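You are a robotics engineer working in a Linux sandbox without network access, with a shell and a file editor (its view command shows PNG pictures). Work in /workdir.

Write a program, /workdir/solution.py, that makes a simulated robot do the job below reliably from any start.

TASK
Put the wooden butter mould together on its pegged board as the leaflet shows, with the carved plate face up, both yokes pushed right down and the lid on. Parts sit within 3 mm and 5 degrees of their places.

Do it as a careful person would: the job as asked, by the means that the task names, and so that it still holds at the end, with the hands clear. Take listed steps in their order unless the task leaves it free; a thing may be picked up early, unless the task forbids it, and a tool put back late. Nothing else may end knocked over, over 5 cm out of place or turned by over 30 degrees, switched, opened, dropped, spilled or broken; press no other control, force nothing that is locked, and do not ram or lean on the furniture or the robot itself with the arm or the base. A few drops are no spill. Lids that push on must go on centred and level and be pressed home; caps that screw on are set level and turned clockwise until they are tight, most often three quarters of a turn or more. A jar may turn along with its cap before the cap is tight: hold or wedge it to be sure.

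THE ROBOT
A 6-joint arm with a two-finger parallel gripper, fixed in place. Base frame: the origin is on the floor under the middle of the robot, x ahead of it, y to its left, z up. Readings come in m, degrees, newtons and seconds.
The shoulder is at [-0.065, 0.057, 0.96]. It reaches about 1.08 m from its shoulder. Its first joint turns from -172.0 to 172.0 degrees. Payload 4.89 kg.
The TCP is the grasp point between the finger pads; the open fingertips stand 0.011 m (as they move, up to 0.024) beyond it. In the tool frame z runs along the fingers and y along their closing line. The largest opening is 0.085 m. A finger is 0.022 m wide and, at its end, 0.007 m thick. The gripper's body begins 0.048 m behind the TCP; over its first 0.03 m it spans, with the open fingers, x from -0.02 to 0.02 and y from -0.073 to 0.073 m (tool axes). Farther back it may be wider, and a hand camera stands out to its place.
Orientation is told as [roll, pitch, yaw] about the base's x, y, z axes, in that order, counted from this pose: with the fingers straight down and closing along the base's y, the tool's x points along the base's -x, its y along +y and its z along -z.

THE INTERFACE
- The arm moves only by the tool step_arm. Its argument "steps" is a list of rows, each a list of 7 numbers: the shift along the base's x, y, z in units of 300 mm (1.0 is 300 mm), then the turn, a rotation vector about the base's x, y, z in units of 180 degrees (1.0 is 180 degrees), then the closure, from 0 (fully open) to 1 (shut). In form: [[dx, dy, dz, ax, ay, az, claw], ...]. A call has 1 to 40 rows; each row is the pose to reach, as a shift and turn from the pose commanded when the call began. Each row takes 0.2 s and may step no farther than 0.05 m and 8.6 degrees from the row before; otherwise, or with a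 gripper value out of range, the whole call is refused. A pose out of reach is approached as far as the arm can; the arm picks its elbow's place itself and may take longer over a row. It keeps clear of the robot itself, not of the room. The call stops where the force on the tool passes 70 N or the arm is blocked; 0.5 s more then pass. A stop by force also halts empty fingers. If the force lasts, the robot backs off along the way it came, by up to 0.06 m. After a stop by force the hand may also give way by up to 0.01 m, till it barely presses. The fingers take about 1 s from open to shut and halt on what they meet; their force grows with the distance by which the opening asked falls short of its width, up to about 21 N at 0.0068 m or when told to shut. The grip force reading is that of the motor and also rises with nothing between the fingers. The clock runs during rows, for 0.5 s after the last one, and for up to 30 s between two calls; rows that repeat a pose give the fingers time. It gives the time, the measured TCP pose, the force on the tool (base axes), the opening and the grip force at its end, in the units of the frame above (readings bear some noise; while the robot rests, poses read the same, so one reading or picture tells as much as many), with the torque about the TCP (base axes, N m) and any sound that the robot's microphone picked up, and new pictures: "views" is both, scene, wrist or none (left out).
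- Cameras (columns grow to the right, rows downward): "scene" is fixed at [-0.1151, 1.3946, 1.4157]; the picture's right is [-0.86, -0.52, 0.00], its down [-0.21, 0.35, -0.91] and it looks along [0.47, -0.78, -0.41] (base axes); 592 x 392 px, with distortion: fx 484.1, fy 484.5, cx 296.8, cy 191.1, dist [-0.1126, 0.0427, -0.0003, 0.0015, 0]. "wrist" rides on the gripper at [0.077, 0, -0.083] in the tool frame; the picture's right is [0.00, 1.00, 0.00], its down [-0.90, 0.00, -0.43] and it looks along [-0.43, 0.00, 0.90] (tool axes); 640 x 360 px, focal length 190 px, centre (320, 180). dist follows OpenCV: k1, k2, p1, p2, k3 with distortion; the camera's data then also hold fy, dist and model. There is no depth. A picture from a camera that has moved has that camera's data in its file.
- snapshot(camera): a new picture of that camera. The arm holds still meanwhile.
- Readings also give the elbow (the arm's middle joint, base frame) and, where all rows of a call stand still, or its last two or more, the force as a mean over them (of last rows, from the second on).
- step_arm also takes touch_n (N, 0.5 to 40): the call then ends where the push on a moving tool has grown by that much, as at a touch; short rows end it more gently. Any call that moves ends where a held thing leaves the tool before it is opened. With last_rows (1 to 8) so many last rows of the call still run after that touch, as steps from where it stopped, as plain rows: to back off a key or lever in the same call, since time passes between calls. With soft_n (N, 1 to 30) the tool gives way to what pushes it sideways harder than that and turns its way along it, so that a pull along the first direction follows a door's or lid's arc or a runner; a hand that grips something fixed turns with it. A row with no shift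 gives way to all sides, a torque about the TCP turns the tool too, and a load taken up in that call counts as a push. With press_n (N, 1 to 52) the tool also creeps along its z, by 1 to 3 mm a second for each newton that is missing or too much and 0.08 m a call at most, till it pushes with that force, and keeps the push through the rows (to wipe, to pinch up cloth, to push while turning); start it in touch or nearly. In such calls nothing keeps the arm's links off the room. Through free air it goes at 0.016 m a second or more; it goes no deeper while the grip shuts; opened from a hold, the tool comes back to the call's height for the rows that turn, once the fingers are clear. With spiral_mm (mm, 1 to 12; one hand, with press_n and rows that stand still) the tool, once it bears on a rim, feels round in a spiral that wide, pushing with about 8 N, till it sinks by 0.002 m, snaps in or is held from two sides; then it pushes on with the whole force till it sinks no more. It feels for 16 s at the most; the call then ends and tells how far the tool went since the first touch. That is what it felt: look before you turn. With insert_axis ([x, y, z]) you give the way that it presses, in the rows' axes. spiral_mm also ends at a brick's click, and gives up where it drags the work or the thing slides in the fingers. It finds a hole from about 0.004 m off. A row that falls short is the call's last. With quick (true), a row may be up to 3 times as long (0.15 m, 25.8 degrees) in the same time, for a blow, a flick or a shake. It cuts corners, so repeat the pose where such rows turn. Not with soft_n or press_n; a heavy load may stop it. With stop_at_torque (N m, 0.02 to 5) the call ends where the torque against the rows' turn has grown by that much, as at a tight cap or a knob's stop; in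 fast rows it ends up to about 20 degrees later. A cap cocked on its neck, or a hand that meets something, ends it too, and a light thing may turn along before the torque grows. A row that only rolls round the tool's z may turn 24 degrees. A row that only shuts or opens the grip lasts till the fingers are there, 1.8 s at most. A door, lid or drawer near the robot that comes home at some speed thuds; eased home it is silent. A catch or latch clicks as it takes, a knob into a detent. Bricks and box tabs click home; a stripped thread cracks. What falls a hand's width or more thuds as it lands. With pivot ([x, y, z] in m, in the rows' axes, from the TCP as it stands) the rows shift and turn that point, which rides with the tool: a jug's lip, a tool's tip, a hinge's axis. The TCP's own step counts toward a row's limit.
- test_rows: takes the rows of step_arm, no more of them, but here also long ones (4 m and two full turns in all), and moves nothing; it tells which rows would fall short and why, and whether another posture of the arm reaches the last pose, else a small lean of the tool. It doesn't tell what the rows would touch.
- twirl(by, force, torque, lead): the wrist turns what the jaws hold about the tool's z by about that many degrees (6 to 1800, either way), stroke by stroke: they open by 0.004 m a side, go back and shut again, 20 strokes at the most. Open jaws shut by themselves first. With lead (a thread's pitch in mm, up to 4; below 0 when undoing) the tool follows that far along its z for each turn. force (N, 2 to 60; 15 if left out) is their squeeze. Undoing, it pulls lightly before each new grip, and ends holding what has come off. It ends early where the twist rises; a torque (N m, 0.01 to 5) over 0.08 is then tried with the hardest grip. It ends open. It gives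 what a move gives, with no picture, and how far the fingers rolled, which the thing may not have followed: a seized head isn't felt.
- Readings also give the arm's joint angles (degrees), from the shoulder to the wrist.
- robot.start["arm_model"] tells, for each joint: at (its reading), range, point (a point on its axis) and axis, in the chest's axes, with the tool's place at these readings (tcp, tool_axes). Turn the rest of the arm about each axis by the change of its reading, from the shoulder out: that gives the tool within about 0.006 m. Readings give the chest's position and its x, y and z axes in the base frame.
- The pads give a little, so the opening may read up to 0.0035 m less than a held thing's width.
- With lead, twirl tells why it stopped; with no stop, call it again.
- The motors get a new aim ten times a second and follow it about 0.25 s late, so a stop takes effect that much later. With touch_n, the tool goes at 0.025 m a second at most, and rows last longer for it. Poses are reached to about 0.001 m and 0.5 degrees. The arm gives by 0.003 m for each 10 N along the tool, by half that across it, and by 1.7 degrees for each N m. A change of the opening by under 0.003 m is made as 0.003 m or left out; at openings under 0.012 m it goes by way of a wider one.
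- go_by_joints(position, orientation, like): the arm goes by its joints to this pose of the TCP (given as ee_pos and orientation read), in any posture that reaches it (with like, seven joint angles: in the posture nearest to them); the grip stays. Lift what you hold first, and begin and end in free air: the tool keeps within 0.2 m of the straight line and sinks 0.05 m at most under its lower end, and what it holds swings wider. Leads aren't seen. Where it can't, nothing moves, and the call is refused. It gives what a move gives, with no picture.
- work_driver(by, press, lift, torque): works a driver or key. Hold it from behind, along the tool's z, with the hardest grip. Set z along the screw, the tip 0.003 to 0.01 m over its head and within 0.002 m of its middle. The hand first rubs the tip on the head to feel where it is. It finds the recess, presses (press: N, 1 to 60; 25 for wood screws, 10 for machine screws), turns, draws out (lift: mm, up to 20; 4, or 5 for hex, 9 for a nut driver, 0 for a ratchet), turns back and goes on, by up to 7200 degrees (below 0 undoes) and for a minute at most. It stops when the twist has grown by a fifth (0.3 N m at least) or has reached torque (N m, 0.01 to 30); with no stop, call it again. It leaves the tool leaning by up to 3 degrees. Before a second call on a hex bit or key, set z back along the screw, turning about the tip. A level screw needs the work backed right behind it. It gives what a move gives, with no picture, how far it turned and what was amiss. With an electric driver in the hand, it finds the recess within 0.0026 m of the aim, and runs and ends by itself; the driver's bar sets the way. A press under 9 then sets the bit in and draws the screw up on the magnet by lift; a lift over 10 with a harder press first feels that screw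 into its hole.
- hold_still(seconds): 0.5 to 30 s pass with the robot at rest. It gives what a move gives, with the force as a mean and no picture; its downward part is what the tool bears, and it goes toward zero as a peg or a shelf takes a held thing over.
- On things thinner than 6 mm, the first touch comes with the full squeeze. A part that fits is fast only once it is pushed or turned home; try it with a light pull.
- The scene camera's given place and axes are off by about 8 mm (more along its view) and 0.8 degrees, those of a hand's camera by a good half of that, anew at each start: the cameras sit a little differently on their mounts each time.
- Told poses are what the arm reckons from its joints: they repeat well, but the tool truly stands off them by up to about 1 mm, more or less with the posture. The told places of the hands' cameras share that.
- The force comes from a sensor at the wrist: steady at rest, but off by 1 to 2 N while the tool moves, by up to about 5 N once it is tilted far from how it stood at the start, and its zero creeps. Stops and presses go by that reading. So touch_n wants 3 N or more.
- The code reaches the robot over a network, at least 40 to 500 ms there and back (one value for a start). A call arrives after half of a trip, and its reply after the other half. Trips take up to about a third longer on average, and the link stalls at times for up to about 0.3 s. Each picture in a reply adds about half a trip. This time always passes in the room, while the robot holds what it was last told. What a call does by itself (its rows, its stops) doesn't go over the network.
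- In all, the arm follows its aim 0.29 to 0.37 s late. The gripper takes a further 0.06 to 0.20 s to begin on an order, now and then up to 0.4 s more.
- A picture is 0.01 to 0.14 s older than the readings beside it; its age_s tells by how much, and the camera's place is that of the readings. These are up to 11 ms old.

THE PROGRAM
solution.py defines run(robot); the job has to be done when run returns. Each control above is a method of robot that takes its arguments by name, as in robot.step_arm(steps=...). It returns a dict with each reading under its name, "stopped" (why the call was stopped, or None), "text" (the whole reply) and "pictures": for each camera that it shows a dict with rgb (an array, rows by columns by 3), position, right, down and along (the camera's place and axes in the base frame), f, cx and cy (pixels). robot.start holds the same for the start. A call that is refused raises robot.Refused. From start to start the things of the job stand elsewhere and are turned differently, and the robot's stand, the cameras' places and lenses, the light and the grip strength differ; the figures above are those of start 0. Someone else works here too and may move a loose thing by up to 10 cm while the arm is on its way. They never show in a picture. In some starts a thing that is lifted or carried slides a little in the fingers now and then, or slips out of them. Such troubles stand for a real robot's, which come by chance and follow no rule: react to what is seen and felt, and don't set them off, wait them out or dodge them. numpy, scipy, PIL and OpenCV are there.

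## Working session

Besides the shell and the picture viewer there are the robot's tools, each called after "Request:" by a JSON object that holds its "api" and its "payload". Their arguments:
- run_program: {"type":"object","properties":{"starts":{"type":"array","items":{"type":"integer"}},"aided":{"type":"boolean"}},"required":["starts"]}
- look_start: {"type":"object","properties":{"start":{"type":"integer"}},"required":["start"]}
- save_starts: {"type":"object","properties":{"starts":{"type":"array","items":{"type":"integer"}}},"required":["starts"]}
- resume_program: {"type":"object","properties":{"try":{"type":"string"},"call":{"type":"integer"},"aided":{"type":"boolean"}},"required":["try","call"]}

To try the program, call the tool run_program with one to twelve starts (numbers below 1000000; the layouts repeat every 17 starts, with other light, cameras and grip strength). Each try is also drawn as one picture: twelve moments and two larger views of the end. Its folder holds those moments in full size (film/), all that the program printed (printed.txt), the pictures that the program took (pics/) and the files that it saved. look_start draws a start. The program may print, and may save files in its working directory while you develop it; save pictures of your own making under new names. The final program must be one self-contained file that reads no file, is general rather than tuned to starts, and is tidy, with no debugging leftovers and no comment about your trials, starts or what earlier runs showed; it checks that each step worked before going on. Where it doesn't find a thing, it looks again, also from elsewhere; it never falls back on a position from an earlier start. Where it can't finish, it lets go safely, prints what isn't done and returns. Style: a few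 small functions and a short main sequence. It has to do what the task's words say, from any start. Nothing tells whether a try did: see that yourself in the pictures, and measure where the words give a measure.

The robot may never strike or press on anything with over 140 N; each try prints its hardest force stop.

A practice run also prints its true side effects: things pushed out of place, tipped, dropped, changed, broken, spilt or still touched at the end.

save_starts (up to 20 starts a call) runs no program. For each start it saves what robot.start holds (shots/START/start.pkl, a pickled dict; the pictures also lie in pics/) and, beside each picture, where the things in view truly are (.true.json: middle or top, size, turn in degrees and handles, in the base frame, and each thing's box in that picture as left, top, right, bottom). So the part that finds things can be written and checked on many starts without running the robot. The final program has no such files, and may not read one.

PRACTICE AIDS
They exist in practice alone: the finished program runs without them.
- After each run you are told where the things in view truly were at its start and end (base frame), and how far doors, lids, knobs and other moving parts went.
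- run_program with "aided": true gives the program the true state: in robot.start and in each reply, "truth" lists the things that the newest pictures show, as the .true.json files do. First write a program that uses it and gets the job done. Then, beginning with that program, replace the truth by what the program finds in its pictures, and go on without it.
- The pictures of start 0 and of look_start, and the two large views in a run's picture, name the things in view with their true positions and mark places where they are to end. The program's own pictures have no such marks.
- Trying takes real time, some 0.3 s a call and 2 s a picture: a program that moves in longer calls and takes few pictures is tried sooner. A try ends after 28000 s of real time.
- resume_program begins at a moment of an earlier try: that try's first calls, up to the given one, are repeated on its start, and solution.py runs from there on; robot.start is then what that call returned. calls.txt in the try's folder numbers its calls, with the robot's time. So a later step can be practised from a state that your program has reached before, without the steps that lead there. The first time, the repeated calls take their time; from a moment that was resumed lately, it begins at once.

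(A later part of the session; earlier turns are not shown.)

```bash
cd /workdir && cat dev/p5_job.py
```

```text
# ---------------------------------------------------------------- taking hold

# The width that is gripped, and the height of the fingertips on the part.
GRIPS = {PLATE: (0.054, 0.004), SIDE: (0.012, 0.047), END: (0.012, 0.042), YOKE: (0.014, 0.026), LID: (0.030, 0.030)}


class Hold:
    """A way to grip a part: the tool's pose in the part's frame, and the openings."""

    def __init__(self, tips, approach, closing, width):
        axes = np.array([np.cross(closing, approach), closing, approach], float).T
        self.pose = pose(tips - fingertip(width) * axes[:, 2], axes)
        self.width, self.open = width, min(width + 0.024, FULL_OPENING)


def upright_holds(shape):
    width, height = GRIPS[shape]
    return [Hold(UP * height, -UP, [0, side, 0], width) for side in BOTH]


def is_workable(bench, part, tool, width, opening):
    """Whether the hand can come to this pose and grip the part there without touching anything else."""
    way = [backed_off(tool, distance) for distance in (0, 0.03, 0.06)]
    return (bench.headroom(tool, width) > 1.5 * MM and all(bench.wrist_is_clear(p) for p in way[::2])
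            and all(bench.gap(p, opening, [part]) > 1.5 * MM for p in way))


def sight(bench, part, sigma):
    """Take a picture and fit the part to it."""
    views = [bench.look()]
    if bench.refit(views, [part], sigma) < FAIR_FIT or (part.shape is PLATE and is_reversed(views, part)):
        raise bench.lose(part, "does not lie as it did")


def approach(bench, part, hold):
    """Bring the fingers near the part, and see that it is still where it was."""
    bench.arm.grip(hold.open)
    bench.travel(backed_off(part.pose @ hold.pose, 0.06))
    sight(bench, part, SOMEWHAT)
    bench.arm.move(backed_off(part.pose @ hold.pose, 0.045), settle=0)


def take(bench, part, hold):
    """Grip the part and lift it a little."""
    arm = bench.arm
    approach(bench, part, hold)
    if arm.feel(part.pose @ hold.pose, 4):
        raise bench.lose(part, "is not clear of the fingers")
    sight(bench, part, SLIGHTLY * 0.7)
    arm.move(part.pose @ hold.pose, settle=0)
    arm.grip(0)
    if abs(arm.opening - hold.width) > 0.004:
        arm.grip(hold.open)
        raise bench.lose(part, "is not between the fingers")
    bench.set_apart(part)
    # The pads centre the part between them and lay its flat faces along theirs.
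    meant = inverse(hold.pose)
    slip = difference(meant, inverse(arm.tool) @ part.pose) * [1, 0, 1, 0, 1, part.shape is LID]
    bench.held, bench.held_fit = part, 0.0
    bench.in_hand = bench.as_gripped = pose(meant[:3, 3] + slip[:3], from_rotvec(slip[3:]) @ meant[:3, :3])
    arm.move(raised(arm.aim, 0.016), step=0.008, settle=0)
    arm.move(backed_off(arm.aim, 0.02), step=0.015, settle=0)


def let_go(bench, margin):
    """Open the fingers by this margin and draw them clear of the part."""
    arm, skin = bench.arm, apply(bench.in_hand, bench.held.shape.skin)
    depth = fingertip(arm.opening) - skin[np.abs(skin[:, 0]) < 0.02, 2].min(initial=0)
    bench.held.pose = arm.tool @ bench.in_hand
    bench.held = None
    arm.grip(arm.opening + margin)
    arm.retreat(max(0.045, depth + 0.015))


# ---------------------------------------------------------------- setting parts up

def resting(shape, up, spot=np.zeros(3), yaw=0.0):
    """The pose of a shape that stands on this spot with this one of its axes pointing up."""
    edge = np.eye(3)[int(abs(up[0]) > 0.5)]
    rotation = turn("z", yaw) @ np.array([edge, np.cross(up, edge), up])
    return pose(spot - rotation @ shape.centre + UP * (shape.centre @ up - (shape.skin @ up).min()), rotation)


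def upward_axis(place):
    """The axis of a part, with its sign, that points most nearly up."""
    index = np.abs(place[2, :3]).argmax()
    return np.eye(3)[index] * np.sign(place[2, index])


def leaning_holds(shape, up, closing, new_up):
    """Holds that can turn the part about the closing line until new_up points up, each with how poor a grip it is."""
    along = np.cross(closing, up)
    length, height, width = np.abs([along, up, closing]) @ shape.size
    pad = lattice(np.linspace(-0.009, 0.009, 5), [0], -np.arange(0.002, 0.03, 0.004)).reshape(-1, 3)
    leans = (along @ new_up) * np.array([45, 35, 55]) if along @ new_up else [0, 20, -20, 40, -40]
    for lean, side in itertools.product(np.radians(leans), BOTH):
        lowest = 0.003 + 0.011 * abs(np.sin(lean))
        heights = np.unique(np.linspace(lowest, max(lowest, 0.9 * height), 7))
        for x, z in itertools.product(np.linspace(-0.4, 0.4, 9) * length, heights):
            hold = Hold(shape.centre + x * along + (z - height / 2) * up, -np.cos(lean) * up - np.sin(lean) * along,
                        side * closing, width)
            contact = (apply(hold.pose, pad + UP * fingertip(width)) - shape.centre) @ np.array([along, up]).T
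            contact = contact[(np.abs(contact) < [length / 2, height / 2]).all(1)]
            if (len(contact) > 2 and hand_distance(apply(inverse(hold.pose), shape.skin), hold.open) > 2 * MM
                    and apply(resting(shape, new_up) @ hold.pose, hand_points(width))[:, 2].min() > 2 * MM):
                yield (np.linalg.norm(contact.mean(0)) + 0.025) / min(len(contact), 20) ** 0.5, hold


@functools.cache
def handlings(shape, up, turning):
    """Good holds, each with the axis that it brings up: by a quarter turn towards upright, or by no turn."""
    up, (x, y, z) = np.array(up), np.eye(3)
    if not turning:
        ways = [(axis, up) for axis in (x, y, z) if not axis @ up and axis @ shape.size < 0.082]
    elif up[1]:
        ways = [(x, z)] if shape is END else [(z, x), (z, -x)]
    else:
        ways = [(y, x), (y, -x)] if up[2] < 0 else [(y, z)] * bool(up[0])
    rated = [(poorness, hold, new_up) for closing, new_up in ways
             for poorness, hold in leaning_holds(shape, up, closing, new_up)]
    return [(hold, new_up) for _, hold, new_up in sorted(rated, key=lambda entry: entry[0])[:60]]


def is_handy(bench, part, place):
    """Whether a part in this place can be gripped for its next step."""
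    turns = handlings(part.shape, tuple(upward_axis(place)), True)[:8]
    return any(is_workable(bench, part, place @ hold.pose, hold.width, hold.open + 0.01)
               for hold in [hold for hold, _ in turns] or upright_holds(part.shape))


def free_places_on_table(bench, part, up, in_hand, width):
    """Clear places within easy reach where the hand can stand the part with this axis up."""
    table = bench.table
    spots = apply(table.pose, lattice(*[np.arange(0.14 - h, h - 0.14, 0.05) for h in table.half], [0]).reshape(-1, 3))
    things = np.vstack([t.skin[::11] for t in bench.others(part)])
    room = np.linalg.norm(spots[:, None, :2] - things[:, :2], axis=2).min(1)
    stretch = np.abs(np.linalg.norm((spots - bench.arm.base)[:, :2], axis=1) - 0.62)
    for spot in spots[np.argsort(stretch - 3 * np.minimum(room, 0.16))[:16]]:
        for yaw in heading(bench.arm.outward(spot)) + np.array([0, 180, 90, -90, 45, -45, 135, -135]):
            place = resting(part.shape, up, spot, yaw)
            tool = raised(place, 0.008) @ inverse(in_hand)
            if (is_workable(bench, part, tool, width, width + 0.02)
                    and bench.gap(tool, width, [part], (part.shape, in_hand)) > 0.04):
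                yield place


def handy_place(bench, part, up, in_hand, width):
    return next((p for p in free_places_on_table(bench, part, up, in_hand, width) if is_handy(bench, part, p)), None)


def set_down(bench, place):
    """Stand the held part in this place on the table."""
    arm, part = bench.arm, bench.held
    bench.travel(raised(place @ inverse(bench.in_hand), 0.05), step=0.025)
    bench.look()
    goal = place @ inverse(bench.in_hand)
    arm.move(raised(goal, 0.03))
    arm.feel(raised(goal, -0.012), 3.5, step=0.003)
    let_go(bench, 0.016)
    part.pose = place


def free_the_hand(bench):
    """Put a held part down on a clear place, upright if the hand allows."""
    if bench.held:
        for up in (UP, upward_axis(bench.arm.tool @ bench.in_hand), *np.eye(3), *-np.eye(3)):
            for place in free_places_on_table(bench, bench.held, up, bench.in_hand, bench.arm.opening):
                return set_down(bench, place)
        raise Trouble(f"there is no room to put the {bench.held.name} down")


def rearrange(bench, part, turning):
    """Carry the part to a handier place, with or without a quarter turn.  Tells whether there was a way."""
    options = ((hold, up) for hold, up in handlings(part.shape, tuple(upward_axis(part.pose)), turning)
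               if is_workable(bench, part, part.pose @ hold.pose, hold.width, hold.open))
    for hold, up in itertools.islice(options, 6):
        place = handy_place(bench, part, up, inverse(hold.pose), hold.width)
        if place is not None:
            trace("rearrange", part.name, upward_axis(part.pose), up, np.round(place[:2, 3], 2))
            take(bench, part, hold)
            set_down(bench, place)
            return True
    return False


def free_lanes(bench, part):
    """Level shifts that take the part clear of the things round it: to a handy place and by a wide way first."""
    things = np.vstack([t.skin for t in bench.others(part)])
    things = things[(things[:, 2] > part.skin[:, 2].min() + 2 * MM) & (np.abs(things - part.centre).max(1) < 0.35)]
    things, lanes = apply(inverse(part.pose), np.vstack([things, UP * 9])), []
    for length, angle in itertools.product((0.05, 0.09, 0.13, 0.18, 0.24), range(0, 360, 10)):
        lane = length * part.level_frame[:3, :3] @ turn("z", angle)[:, 0]
        gaps = [part.shape.distance(things - t * lane @ part.pose[:3, :3]) for t in np.linspace(0, 1, 13)]
        if min(gaps) > min(gaps[0], 3 * MM) - MM and gaps[-1] > 0.02 and bench.table.inset(part.centre + lane) > 0.12:
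            lanes.append((length - 10 * min(*gaps[2:], 0.01), lane))
    lanes = [lane for _, lane in sorted(lanes, key=lambda pair: pair[0])[:60]]
    return sorted(lanes, key=lambda lane: not is_handy(bench, part, pose(lane) @ part.pose))


def drag(bench, part):
    """Put the fingertips on top of a part that cannot be gripped, and slide it.  Tells whether there was a way."""
    arm, back = bench.arm, inverse(part.pose)
    top = np.r_[part.centre[:2], part.skin[:, 2].max()]
    holds = []
    for forward, twist in itertools.product((0, 25, 40, 50), (0, 25, -25, 90, -90)):
        _, closing, fingers = (back[:3, :3] @ tool_rotation(heading(arm.outward(top)) + twist, forward)).T
        holds.append(Hold(apply(back, top + UP * 0.011 * np.sin(np.radians(forward))), fingers, closing, 0.0))
    for lane, hold in itertools.product(free_lanes(bench, part), holds):
        if all(is_workable(bench, part, pose(t * lane) @ part.pose @ hold.pose, 0.0, hold.open) for t in (0, 0.5, 1)):
            trace("drag", part.name, np.round(lane, 2))
            approach(bench, part, hold)
            arm.move(raised(part.pose @ hold.pose, 0.015))
            if not arm.feel(raised(arm.aim, -0.025), 4):
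                raise bench.lose(part, "is not under the fingers")
            bench.set_apart(part)
            arm.rub(lane)
            arm.retreat(0.05)
            part.pose = pose(lane) @ part.pose
            return True
    return False


def make_room(bench, part):
    """Carry away the nearest loose part that is in this one's way.  Tells whether there was one."""
    gaps = {other: part.shape.distance(apply(inverse(part.pose), other.skin))
            for other in bench.others(part, *bench.mould) if other.shape in GRIPS}
    return any(rearrange(bench, other, False) for other in sorted(gaps, key=gaps.get) if gaps[other] < 0.035)


# ---------------------------------------------------------------- fitting parts in

# A part's place on the board: its turn, its distance from the middle and its height,
# and how far above this place it first meets the mould.
PLACES = {PLATE: (0, 0, 0.022, 0.008), SIDE: (0, 0.034, 0.012, 0.026), END: (90, 0.071, 0.022, 0.062),
          YOKE: (90, 0.094, 0.060, 0.024), LID: (0, 0, 0.072, 0.012)}
ORDER = (PLATE, SIDE, SIDE, END, END, YOKE, YOKE, LID)
PRESSED_HOME = (YOKE, LID)
MOST_STEPS, MOST_SETBACKS = 70, 12


def places(shape):
    yaw, offset, height, _ = PLACES[shape]
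    return [pose(rotation=turn("z", yaw + flip)) @ pose([0, -offset, height], turn("z", spin))
            for flip in (0, 180)[:1 + bool(offset)] for spin in (0, 180)[:1 + shape.symmetric]]


def free_places(bench, shape):
    taken = [apply(inverse(bench.mould[0].pose), t.pose[:3, 3]) for t in bench.mould if t.shape is shape]
    return [p for p in places(shape) if all(np.linalg.norm(p[:3, 3] - spot) > 0.02 for spot in taken)]


def wrist_roll(bench, part, tool, width, opening):
    """How far the wrist is rolled at this pose; without end where the hand cannot work there."""
    return abs(bench.arm.solve(tool)[5]) if is_workable(bench, part, tool, width, opening) else np.inf


def best_place(bench, part, in_hand, width):
    """The wrist's roll at the free place that it serves most easily, and that place."""
    board = bench.mould[0].pose
    return min(((wrist_roll(bench, part, board @ p @ inverse(in_hand), width, width + 0.002), p)
                for p in free_places(bench, part.shape)), key=lambda pair: pair[0])


def fetch(bench, shape):
    """Take up a part of this shape, or else make one ready to be taken up."""
    parts = [t for t in bench.others(*bench.mould) if t.shape is shape]
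    parts = [part for part in parts if part.handled] or parts
    if not parts:
        raise Lost("the next part is not in sight")
    options = [(wrist_roll(bench, part, part.pose @ hold.pose, hold.width, hold.open)
                + best_place(bench, part, inverse(hold.pose), hold.width)[0], part, hold)
               for part in parts if part.pose[2, 2] > 0.6 for hold in upright_holds(shape)]
    options = [option for option in options if np.isfinite(option[0])]
    if options:
        take(bench, *min(options, key=lambda option: option[0])[1:])
    elif not any(rearrange(bench, p, True) or rearrange(bench, p, False) or make_room(bench, p) or drag(bench, p)
                 for p in parts):
        raise Trouble(f"the hand cannot get at the {parts[0].name}")


def measured(bench, views, thing, shape, sigma, least_fit=0.0):
    """The pose of a thing on the mould, going by the edges of this shape alone."""
    stand_in = Thing(thing.name, shape, thing.pose)
    score = fit(views, [stand_in], bench.others(thing), sigma, frame=thing.pose)
    trace("local", round(score, 2), np.round(difference(np.eye(4), inverse(thing.pose) @ stand_in.pose) / spread(1, 1, 1, 1, 1, 1), 2))
    if score < least_fit:
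        raise Trouble(f"the {thing.name} does not look as it should")
    return stand_in.pose


def exact_place(bench, views, shape, place):
    """The place in the base frame.  Ends and yokes go by the grooves and notches, since the sides have play."""
    board = bench.mould[0]
    if shape in (PLATE, SIDE):
        shift_group(bench.mould, measured(bench, views, board, BOARD, SLIGHTLY))
    place = board.pose @ place
    if shape not in (END, YOKE):
        return place
    crossings = []
    for side in (part for part in bench.mould if part.shape is SIDE):
        station = apply(inverse(side.pose), place[:3, 3]) * [1, 0, 0]
        near = SIDE.with_edges((SIDE.middles - station) @ unit(station) > -0.014)
        crossings.append(apply(measured(bench, views, side, near, spread(1, 1, 0.3, 0, 0, 0), FAIR_FIT), station))
    a, b = crossings
    return pose([*(a + b)[:2] / 2, place[2, 3]], turn("z", heading((b - a) * np.sign((b - a) @ place[:3, 0]))))


def measure_place(bench, place):
    """Look at the held part and its place from both sides.  Gives that place in the base frame."""
    part, board = bench.held, bench.mould[0]
    hover = raised(board.pose @ place @ inverse(bench.in_hand), PLACES[part.shape][3] + 0.045)
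    away = hover[:3, 1] * (1 if hover[:3, 1] @ (hover[:3, 3] - board.centre) > 0 else -1)
    shifts = [0.11 * away + 0.03 * UP, *(0.025 * side * away - 0.02 * hover[:3, 0] for side in (1, -1))]
    bench.held_fit = 0.0
    views = bench.look_from([pose(shift) @ hover for shift in shifts], margin=0.012)
    if len(views) < 2 or bench.held_fit < FAIR_FIT:
        raise Trouble(f"the {part.name} could not be measured in the hand")
    if not bench.refit_mould(views[-2:]):
        raise Trouble("the mould does not look as it should")
    return exact_place(bench, views[-2:], part.shape, place)


def lower_into_place(bench, place, entry):
    """Line the part up just above the rim and feel it down, circling where it catches.  Tells whether it went in."""
    arm, shape, goal = bench.arm, bench.held.shape, place @ inverse(bench.in_hand)
    run_up = 0.003 * (goal[:3, 0] + goal[:3, 1] + UP)
    slack = 0.0035 if shape in PRESSED_HOME else 0.002

    def height(in_hand=None):
        return (arm.tool @ (bench.in_hand if in_hand is None else in_hand))[2, 3] - place[2, 3]

    arm.move(raised(goal, entry + 0.022), step=0.015)
    arm.true_up(goal, np.degrees(0.45 * MM / shape.size[0]))
    if arm.feel(pose(goal[:3, 3] + run_up + UP * (entry + 0.004), arm.aim[:3, :3]), 4):
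        return False
    arm.land(raised(goal, entry + 0.003), bench.in_hand[:3, 3], run_up)
    arm.feel(raised(arm.aim, -height() - 0.006), 4, step=0.0022)
    trace("short", difference(goal, arm.tool))
    for _ in range(3):
        if slack < height() < 0.009:
            bench.look()
        # A long side is too narrow for the camera to tell a slide in the fingers from a catch at one end.
        if height(bench.as_gripped if shape is SIDE else None) < slack or arm.feel_round() < 0.002:
            break
    trace("short", difference(goal, arm.tool))
    return height() < slack + MM


def seat(bench):
    """Bring the held part to its place and put it in."""
    arm, part = bench.arm, bench.held
    entry = PLACES[part.shape][3]
    for _ in range(2):
        roll, place = best_place(bench, part, bench.in_hand, arm.opening)
        if not np.isfinite(roll):
            raise Trouble(f"the hand cannot bring the {part.name} to its place")
        if lower_into_place(bench, measure_place(bench, place), entry):
            let_go(bench, 0.008)
            part.pose = bench.mould[0].pose @ place
            bench.groups.remove([part])
            bench.mould.append(part)
            return
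        arm.retreat(entry + 0.02)
    raise Trouble(f"the {part.name} does not go in")


def press_home(bench, part):
    """Push on the part's top with shut fingers."""
    arm = bench.arm
    goal = pose(apply(part.pose, UP * part.shape.skin[:, 2].max()) + UP * fingertip(0), arm.aim[:3, :3])
    arm.grip(0)
    arm.move(raised(goal, 0.012))
    arm.feel(raised(goal, -0.02), force=30, step=0.003)
    trace("pressed", difference(goal, arm.tool))
    arm.retreat(0.03)


def sits_right(bench, views, part):
    """Measure a part on the mould, and tell whether it is in its place."""
    place, middle = part.pose, pose(part.shape.centre)
    score = bench.refit(views, [part], spread(1, 1, 3, 1.5, 1.5, 0.7))
    off = difference(place @ middle, part.pose @ middle)
    trace("off", off, round(score, 2))
    if score < FAIR_FIT or np.hypot(*off[:2]) > 2.3 * MM or exceeds(off, spread(3, 3, 2, 3, 3, 3)):
        return False
    part.pose = place
    return True


def view_mould(bench):
    """Look at the mould along and across."""
    arm, board = bench.arm, bench.mould[0]
    arm.grip(FULL_OPENING)
    facing, yaw = heading(arm.outward(board.centre)) - 12, lean_and_yaw(arm.aim[:3, :3])[1]
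    first = facing - (facing - heading(board.pose[:3, 0])) % 90
    middle = apply(board.pose, [0, 0, 0.6 * max(t.skin[:, 2].max() - board.pose[2, 3] for t in bench.mould)])
    views = bench.look_from(bench.aimed_at(middle, angle, 15, 0.2)
                            for angle in sorted((first, first + 90), key=lambda a: abs(wrapped(a - yaw))))
    bench.refit_mould(views)
    shift_group(bench.mould, measured(bench, views, board, BOARD, SLIGHTLY))
    return views


def leans_out(bench, views, side):
    place = measured(bench, views, side, SIDE, spread(0.4, 0.3, 0.2, 2.5, 0, 0.1))
    return apply(inverse(side.pose) @ place, UP * SIDE.size[2])[1] < -1.8 * MM


def straighten(bench, side):
    """Squeeze a side that is wedged aslant in its slot upright again."""
    arm = bench.arm
    hold = min(upright_holds(SIDE), key=lambda h: wrist_roll(bench, side, side.pose @ h.pose, h.width, h.open))
    arm.grip(hold.open)
    bench.travel(backed_off(side.pose @ hold.pose, 0.045))
    if not arm.feel(backed_off(side.pose @ hold.pose, 0.008), 4):
        arm.grip(0)
        arm.grip(hold.open)
    arm.retreat(0.045)


def is_cluttered(bench):
    """Whether a loose part lies on the board or on the mould."""
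    back = inverse(bench.mould[0].pose)
    return any(BOARD.distance(apply(back, t.skin) * [1, 1, 0]) <= 0 for t in bench.others(*bench.mould) if t.handled)


def inspect(bench):
    """Check the mould, once nothing else lies on it.  A part on top that does not sit right no longer counts to it."""
    if len(bench.mould) == 1 or bench.held or is_cluttered(bench):
        return
    views = view_mould(bench)
    unlocked = missing(bench).count(YOKE) == 2
    for side in [part for part in bench.mould if unlocked and part.shape is SIDE and leans_out(bench, views, part)]:
        straighten(bench, side)
        views = view_mould(bench)
    for part in [part for part in bench.mould[:0:-1] if part.shape in (bench.mould[-1].shape, YOKE)]:
        if not sits_right(bench, views, part):
            raise bench.lose(part, "does not sit right")


# ---------------------------------------------------------------- the job

def missing(bench):
    """The shapes still to go in, in the leaflet's order."""
    shapes = list(ORDER)
    for part in bench.mould[1:]:
        shapes.remove(part.shape)
    return shapes


def next_step(bench):
    """Put the next part in, or else get it ready for that."""
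    if not bench.held:
        fetch(bench, missing(bench)[0])
    if bench.held:
        part = bench.held
        seat(bench)
        if part.shape in PRESSED_HOME:
            press_home(bench, part)
    inspect(bench)


def get_clear(bench):
    """Draw back, and note if the hand has lost its part."""
    arm = bench.arm
    if bench.held:
        arm.grip(0)
        if arm.opening < 0.006:
            bench.held.pose = arm.tool @ bench.in_hand
            bench.held.found, bench.held = False, None
    arm.retreat(0.05)
    if not bench.held:
        arm.grip(FULL_OPENING)


def recover(bench, trouble):
    """Find everything again, and put a held part down for a fresh grip unless only the mould has moved."""
    get_clear(bench)
    bench.take_stock(None if bench.calibrated else bench.get_bearings())
    if not isinstance(trouble, Lost):
        free_the_hand(bench)
    inspect(bench)


def assemble(bench):
    """Work through the parts, starting afresh after each setback.  Tells whether the mould is complete."""
    trouble, setbacks = Lost("nothing has been found yet"), 0
    for _ in range(MOST_STEPS):
        try:
            if trouble:
                recover(bench, trouble)
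            else:
                next_step(bench)
            trouble = None
        except (Trouble, bench.robot.Refused) as error:
            print(f"Setback: {error}.")
            trouble, setbacks = error, setbacks + 1
        if not (trouble or missing(bench)) or setbacks > MOST_SETBACKS:
            break
    return not (trouble or missing(bench))


def report(bench):
    names = {PLATE: "carved plate", SIDE: "long side", END: "end", YOKE: "yoke", LID: "lid"}
    left = [names[shape] for shape in missing(bench)]
    print(f"Not done. Still to be fitted: {', '.join(left)}." if left else "Not done: the mould could not be checked.")


def run(robot):
    bench = Bench(robot)
    trace("bench", bench)
    done = assemble(bench)
    for step in (get_clear, free_the_hand):
        with contextlib.suppress(Trouble, robot.Refused):
            step(bench)
    if done:
        print("The butter mould is assembled.")
    else:
        report(bench)
```

```bash
cd /workdir && cat dev/p4_bench.py dev/p1_core.py; cat dev/p1.py dev/flip.py dev/final.sh dev/build.sh
```

```text
# ---------------------------------------------------------------- the bench

GOOD_FIT, FAIR_FIT = 0.72, 0.6
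SLIGHTLY = spread(1, 1, 0.3, 0, 0, 0.6)
SOMEWHAT = spread(5, 5, 0.5, 0, 0, 3)
HOLDER_FLOOR = 0.010
PARTS_TOP = 0.10


def filled_holder(name, shape, holder, yaw):
    """Two like parts standing face to face in their holder."""
    twins = [Thing(name, shape, pose(rotation=turn("z", yaw + flip)) @ pose([0, -0.029, HOLDER_FLOOR]))
             for flip in (0, 180)]
    return twins + [Thing("holder", holder)]


def mark(group, found):
    for thing in group:
        thing.found = found


class Bench:
    """The robot and what it knows of the table.  Things that move together form a group."""

    def __init__(self, robot):
        self.robot, self.arm, self.mount = robot, Arm(robot), np.eye(4)
        self.views = [View(robot.start["pictures"]["wrist"], self.arm.tool, self.arm.opening, self.mount)]
        self.camera_in_hand = inverse(self.arm.tool) @ self.views[0].told
        self.table = Table(self.views, self.arm.base)
        self.mould, self.leaflet = [Thing("board", BOARD)], Thing("leaflet", LEAFLET)
        self.groups = [self.mould, [Thing("lid", LID)], [Thing("plate", PLATE)],
                       filled_holder("long side", SIDE, LONG_HOLDER, 0), filled_holder("end", END, SHORT_HOLDER, 90),
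                       [Thing("yoke", YOKE)], [Thing("yoke", YOKE)]]
        self.held, self.as_gripped, self.in_hand, self.held_fit = None, None, None, 0.0
        self.calibrated = False

    def others(self, *things):
        """All things whose places are known, but for these and the one in the hand."""
        return [t for t in [self.leaflet, *itertools.chain(*self.groups)] if t.found and t not in (self.held, *things)]

    def set_apart(self, thing):
        for group in self.groups:
            group[:] = [t for t in group if t is not thing]
        self.groups = [group for group in self.groups if group] + [[thing]]
        thing.handled = True

    def lose(self, part, reason):
        """Note that a part has to be searched for.  Gives the trouble to raise."""
        self.set_apart(part)
        part.found = False
        return Lost(f"the {part.name} {reason}")

    def look(self):
        picture = self.robot.snapshot(camera="wrist")["pictures"]["wrist"]
        view = View(picture, camera_pose(picture) @ inverse(self.camera_in_hand), self.arm.opening, self.mount)
        trace("view", view)
        if self.held:
            self.gauge_held(view)
            view.blank(view.clear, self.held.skin, margin=2)
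        return view

    def gauge_held(self, view):
        """Measure how the part lies in the hand.  The clearest picture counts, unless the part has since slid."""
        part, twist, fits = self.held, 2 if self.held.shape is LID else 0.3, []
        pads = view.tool @ pose([0, 0, fingertip(view.opening) - 0.008])
        for sigma in ((0.8, 0.8, 0.2, 0.05, 0.08, twist), (0.6, 0.8, 5, 0.05, 0.1, twist),
                      (5, 0.8, 5, 0.1, 5, 2 * twist)):
            part.pose = view.tool @ self.in_hand
            score = self.refit([view], [part], spread(*sigma), frame=pads)
            fits.append((score - 0.05 * len(fits), score, part.pose))
        (_, steady, unmoved), (_, score, place) = fits[0], max(fits, key=lambda f: f[0])
        trace("slid", *[round(f[1], 2) for f in fits], np.round(difference(inverse(view.tool) @ unmoved, inverse(view.tool) @ place) / spread(1, 1, 1, 1, 1, 1), 1))
        slide = difference(unmoved, place)
        if score > self.held_fit or (score > GOOD_FIT and slide[2] < MM and exceeds(slide, spread(2, 2, 2, 2, 2, 2))):
            self.in_hand, self.held_fit = inverse(view.tool) @ place, score
        elif steady < 0.5:
            self.held_fit = steady
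        part.pose = view.tool @ self.in_hand
        trace("in hand", self.in_hand)

    def refit(self, views, things, sigma, **options):
        score = fit(views, things, self.others(*things), sigma, **options)
        trace("fit", things, score)
        return score

    def refit_mould(self, views):
        """Fit the mould, or else the board alone.  Tells whether the parts on the board are still in place."""
        if self.refit(views, self.mould, SOMEWHAT) > GOOD_FIT:
            return True
        board = Thing("board", BOARD, self.mould[0].pose)
        if fit(views, [board], self.others(self.mould[0]), SOMEWHAT) < FAIR_FIT:
            raise Lost("the board is not where it was")
        shift_group(self.mould, board.pose)
        return False

    # ------------------------------------------------------------ keeping clear

    def gap(self, tool, opening, ignore=(), load=None):
        """The least distance from the hand, and from a load (shape, pose in the hand), to the things."""
        near = [t.skin for t in self.others(*ignore) if np.linalg.norm(t.centre - tool[:3, 3]) < 0.55]
        points = apply(inverse(tool), np.vstack([*near, UP * 9]))
        gap = hand_distance(points, opening)
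        return min(gap, load[0].distance(apply(inverse(load[1]), points))) if load else gap

    def headroom(self, tool, opening, load=None):
        """How high the lowest point of the hand, or of its load, is above the table."""
        points = np.vstack([hand_points(opening), apply(load[1], load[0].skin)]) if load else hand_points(opening)
        return apply(tool, points)[:, 2].min() - self.table.height

    def wrist_is_clear(self, tool):
        """Whether the arm reaches this pose with its wrist clear of walls, table, things and the robot's stand."""
        joints = self.arm.solve(tool)
        if joints is None:
            return False
        wrist = np.vstack([self.arm.forward(joints)[2][3:], apply(tool, [0, 0, -0.24])])
        things = np.vstack([t.skin[::7] for t in self.others()] + [UP * 9])
        return (min(self.table.inset(point) for point in wrist) > 0.05 and wrist[:, 2].min() > self.table.height + 0.08
                and np.linalg.norm(things[:, None] - wrist, axis=2).min() > 0.075
                and np.linalg.norm(wrist - self.arm.stand, axis=1).min() > 0.26)

    @property
    def load(self):
        return (self.held.shape, self.in_hand) if self.held else None

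    def is_free(self, tool, margin=0.015):
        return self.gap(tool, self.arm.opening, load=self.load) > margin

    def travel(self, goal, step=0.04):
        """Go up, across above the parts and down to the goal."""
        arm = self.arm
        for headroom in PARTS_TOP + np.arange(0.012, 0.25, 0.03):
            ends = [arm.within_reach(raised(p, max(0, headroom - self.headroom(p, arm.opening, self.load))))
                    for p in (arm.aim, goal)]
            if any(end is None for end in ends):
                break
            across = arm.path(*ends, step)
            if all(self.headroom(p, arm.opening, self.load) > PARTS_TOP and self.is_free(p) for p in across[::2]):
                return arm.go(arm.path(arm.aim, ends[0], step) + across + arm.path(ends[1], goal, step), settle=2)
        raise Trouble("there is no clear way for the hand")

    def look_from(self, goals, margin=0.025):
        """Pictures from those of these poses that are reachable and clear."""
        views = []
        for goal in map(self.arm.within_reach, goals):
            if goal is not None and self.is_free(goal, margin) and self.wrist_is_clear(goal):
                self.travel(goal)
                views.append(self.look())
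        return views

    # ------------------------------------------------------------ finding things

    def survey(self, round_number=0):
        """Pictures of the whole table, from other places in each round."""
        table, twist = self.table, (0, 45, -45)[round_number % 3]
        height = 0.32 + 0.06 * bool(self.held)
        spots = [(-0.14, 0.27), (-0.14, 0), (-0.14, -0.27), (0.08, -0.27), (0.08, 0), (0.08, 0.27)]
        spots = [apply(table.pose, [x - 0.08 * bool(twist), y, height]) for x, y in spots]
        if np.linalg.norm(spots[-1] - self.arm.aim[:3, 3]) < np.linalg.norm(spots[0] - self.arm.aim[:3, 3]):
            spots.reverse()
        return self.look_from(pose(spot, tool_rotation(table.yaw + twist)) for spot in spots)

    def find_table(self):
        arm = self.arm
        arm.move(raised(arm.aim, max(0, TABLE_GUESS + 0.32 - arm.aim[2, 3])))
        for twist in (0, 60, -60):
            middle = self.table.middle
            yaw = heading(arm.outward(middle)) + twist
            self.views += self.look_from([pose(middle + 0.32 * UP, tool_rotation(yaw))])
            self.table = Table(self.views, arm.base)

    def calibrate(self, views):
        """Find the camera's true mount and the table's height from views all round the board."""
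        board = self.mould[0]
        azimuth = heading(self.arm.outward(board.centre)) - 12
        angles = ((0, 0, 0.26), (-90, 0, 0.21), (-90, 25, 0.23), (0, 25, 0.23), (90, 25, 0.23), (90, 0, 0.21))
        close = self.look_from(self.aimed_at(board.centre, azimuth + yaw, *rest) for yaw, *rest in angles)
        if len(close) < 3 or self.refit(close, self.mould, spread(8, 8, 3, 0, 0, 2),
                                        mount_sigma=spread(4, 4, 6, 0.5, 0.5, 0.5)) < GOOD_FIT:
            self.mount[:] = np.eye(4)
            return False
        for view in close + views:
            view.clear = view.beside_the_hand()
        seen = [view for view in views if support([view], self.mould, []) > 0.5]
        self.refit(close + seen, self.mould, spread(1, 1, 1, 0, 0, 0.5), mount_sigma=spread(1, 1, 1, 0.3, 0.3, 0.3))
        self.table = Table(self.views + views, self.arm.base, board.pose[2, 3])
        return True

    def aimed_at(self, target, yaw, forward, distance):
        """A tool pose from which the target shows above the fingers."""
        rotation = tool_rotation(yaw, forward)
        return pose(target - rotation @ (self.camera_in_hand[:3, 3] + distance * np.array([-0.31, 0, 0.95])), rotation)

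    def get_bearings(self):
        """Find the table, the leaflet and the board, and calibrate the camera on the board."""
        self.find_table()
        for round_number in range(3):
            views = self.survey(round_number)
            self.table = Table(self.views + views, self.arm.base)
            self.leaflet.pose, self.leaflet.found = locate_leaflet(views, self.table), True
            score = search(views, self.mould, [self.leaflet], self.table.corners(), [(np.eye(3), self.table.height)], 2)
            if score > 0.4 and self.calibrate(views):
                self.mould[0].found = self.calibrated = True
                return views
        raise Trouble("the board was not found")

    def find(self, views, group):
        """Search the table for a group that stands or lies level.  A part that was handled may have fallen over."""
        lead, height = group[0], self.table.height
        in_holder = lead.shape in (SIDE, END)
        rests = [(np.eye(3), height + HOLDER_FLOOR)] * in_holder
        if len(group) == 1 or not in_holder:
            rests += [(np.eye(3), height)]
        if lead.handled:
            rests += [(turn(axis, angle), height) for axis, angle in (("x", 90), ("x", -90), ("y", 90), ("x", 180))]
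        score = search(views, group, self.others(*group), self.table.corners(), rests)
        trace("fit", group, score)
        return score

    def look_round(self, views, part):
        """Search for a part round its last place, from close by.  Gives the support and the pose."""
        spot = np.r_[part.centre[:2], self.table.height]
        azimuth = heading(self.arm.outward(spot)) - 12
        views = sorted(views, key=lambda view: np.linalg.norm(view.camera[:3, 3] - spot))[:2] + self.look_from(
            self.aimed_at(spot + 0.04 * UP, azimuth + yaw, 20, 0.26) for yaw in (-120, -40, 40, 120))
        score = search_anyhow(views, part, self.others(part), spot, 0.05)
        if is_reversed(views, part):
            part.reverse()
        trace("hunted", part, score)
        return score, part.pose

    def hunt(self, views, part):
        """Search for a part that has slipped or been pushed: round its last place first, then all over the table."""
        last, finds = part.pose, [self.look_round(views, part)]
        if finds[0][0] < 0.85 and self.find(views, [part]) > FAIR_FIT:
            finds.append(self.look_round(views, part))
        score, place = max(finds, key=lambda pair: pair[0])
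        part.found = score > GOOD_FIT
        part.pose = place if part.found else last

    def take_stock(self, views=None):
        """Check where all things are, and search for those that are new or have moved."""
        for round_number in range(3):
            views = views if views and not round_number else self.survey(round_number)
            self.leaflet.pose = locate_leaflet(views, self.table)
            known = [group for group in self.groups if group[0].found and group[0] is not self.held]
            for group in known:
                self.refit(views, group, SOMEWHAT)
            for part in [group[0] for group in self.groups if group[0].handled and not group[0].found]:
                self.hunt(views, part)
            for group in known:
                mark(group, any(support(views, some, self.others(*some)) > GOOD_FIT for some in (group, group[:1])))
            for group in [group for group in self.groups if not (group[0].handled or group[0].found)]:
                mark(group, self.find(views, group) > GOOD_FIT)
            if all(group[0].found for group in self.groups):
                return
"""Assemble the wooden butter mould on its pegged board.

Every part is a small solid model that is fitted to the edges in the wrist
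camera's pictures: on the table, in the hand and on the mould.  Lengths are in
metres (millimetres in the models) and poses are 4 x 4 matrices.
"""
import contextlib
import copy
import functools
import itertools

import cv2
import numpy as np
from numpy.linalg import inv as inverse
from scipy.spatial.transform import Rotation

MM = 0.001
UP = np.array([0.0, 0.0, 1.0])
FINGERS_DOWN = np.diag([-1.0, 1.0, -1.0])
FULL_OPENING = 0.085
TABLE_GUESS = 0.74


class Trouble(Exception):
    """A step did not work."""


class Lost(Trouble):
    """Something is not where it was thought to be."""


# ---------------------------------------------------------------- poses

def pose(position=(0, 0, 0), rotation=np.eye(3)):
    matrix = np.eye(4)
    matrix[:3, :3], matrix[:3, 3] = rotation, position
    return matrix


def turn(axis, degrees):
    return Rotation.from_euler(axis, degrees, degrees=True).as_matrix()


def from_rotvec(vector):
    return Rotation.from_rotvec(vector).as_matrix()


def to_rotvec(rotation):
    return Rotation.from_matrix(rotation).as_rotvec()


def apply(matrix, points):
    return np.asarray(points) @ matrix[:3, :3].T + matrix[:3, 3]


def raised(matrix, height):
    return pose(UP * height) @ matrix


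def backed_off(tool, distance):
    return tool @ pose([0, 0, -distance])


def nudge(six):
    """The small motion given by a shift and a rotation vector."""
    return pose(six[:3], from_rotvec(six[3:]))


def difference(a, b):
    """Shift and rotation vector, in base axes, that lead from pose a to pose b."""
    return np.r_[b[:3, 3] - a[:3, 3], to_rotvec(b[:3, :3] @ a[:3, :3].T)]


def spread(x, y, z, about_x, about_y, about_z):
    """How far a pose may be off, from millimetres and degrees."""
    return np.r_[np.array([x, y, z]) * MM, np.radians([about_x, about_y, about_z])]


def exceeds(motion, limits):
    return bool((np.abs(motion) > limits).any())


def unit(vectors):
    return vectors / np.maximum(np.linalg.norm(vectors, axis=-1, keepdims=True), 1e-12)


def wrapped(degrees):
    return (degrees + 180) % 360 - 180


def heading(vector):
    return np.degrees(np.arctan2(vector[1], vector[0]))


def lean_and_yaw(rotation):
    """Split a tool orientation into a lean (rotation vector) and a yaw (degrees)."""
    axis = np.cross(-UP, rotation[:, 2])
    lean = unit(axis) * np.arctan2(np.linalg.norm(axis), -rotation[2, 2])
    return lean, heading((from_rotvec(-lean) @ rotation @ FINGERS_DOWN)[:, 0])


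def tool_rotation(yaw, forward=0.0):
    """Fingers down at this yaw, then swung forward, away from the camera's side."""
    return turn("z", yaw) @ turn("y", -forward) @ FINGERS_DOWN


def fingertip(opening):
    """How far the fingertips stand beyond the TCP."""
    return np.sqrt(0.0571 ** 2 - (opening / 2 - 0.0049) ** 2) - 0.0323

import sys,time;sys.path.insert(0,'dev')
from fake import *
def plan(run,pic,shape):
    b,view,L=bench_of(run,pic,int(run.split('start')[1])%17)
    for p in [t for t in b.others(*b.mould) if t.shape is shape]:
        S.take=lambda *a:None; S.set_down=lambda *a:None; S.approach=lambda b,p,h:(_ for _ in ()).throw(StopIteration(np.round(lean_and_yaw((p.pose@h.pose)[:3,:3])[0],2)))
        t0=time.time(); S.OUT.clear()
        try: r=rearrange(b,p,True) or rearrange(b,p,False) or (make_room(b,p),drag(b,p))
        except Exception as e: r=repr(e.__cause__ or e)
        S._print(run,np.round(p.centre,2),upward_axis(p.pose),r,S.OUT,round(time.time()-t0,1))
for a in sys.argv[1:]:
    r,i,sh=a.split(','); plan(r,int(i),getattr(S,sh))
def finish(bench):
    global ORDER
    print('HOLDING',bench.held.name); free_the_hand(bench); ORDER=()
def _run(robot):
    global ORDER,is_reversed,seat,press_home
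    bench=Bench(robot); trace('bench',bench); arm=bench.arm
    recover(bench,Lost(''))
    seat=finish; press_home=lambda *a:None
    part=[t for t in bench.others() if t.shape is WHAT][0]
    if WHAT is PLATE:
        part.reverse(); real=is_reversed; is_reversed=lambda *a:False
        print(rearrange(bench,part,True),rearrange(bench,part,True)); is_reversed=real
    else:
        a=np.radians(50); ok=[]
        for sg in BOTH:
            for side in BOTH:
                h=Hold(np.array([0,sg*8*np.sin(a),40-8*np.cos(a)])*MM,np.array([0,sg*np.sin(a),-np.cos(a)]),[side,0,0],0.03)
                if is_workable(bench,part,part.pose@h.pose,h.width,h.open): ok.append((h,sg))
        h,sg=ok[0]; take(bench,part,h)
        up=np.array([0,-sg*1.0,0]); place=next(free_places_on_table(bench,part,up,inverse(h.pose),h.width))
        place=place@pose(rotation=turn('x',-sg*20)); print('up',place[2,:3]); place=raised(place,bench.table.height-apply(place,LID.skin)[:,2].min())
        set_down(bench,place)
    bench.lose(part,''); ORDER=(WHAT,)
    print('FLIPPED; calls',robot.n); print(assemble(bench))
MOST_SETBACKS=5
cd /workdir; cat dev/p1_core.py dev/p2_vision.py dev/p3_arm.py dev/p4_bench.py dev/p5_job.py | grep -v '^ *trace(' > solution.py; python3 -c "import solution"; grep -c trace solution.py; wc -l solution.py; awk 'length>120{print FILENAME": "FNR}' solution.py
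cd /workdir; cat dev/p1_core.py dev/p2_vision.py dev/p3_arm.py dev/p4_bench.py dev/p5_job.py $1 dev/hooks.py > solution.py; python3 -c "import solution"
```

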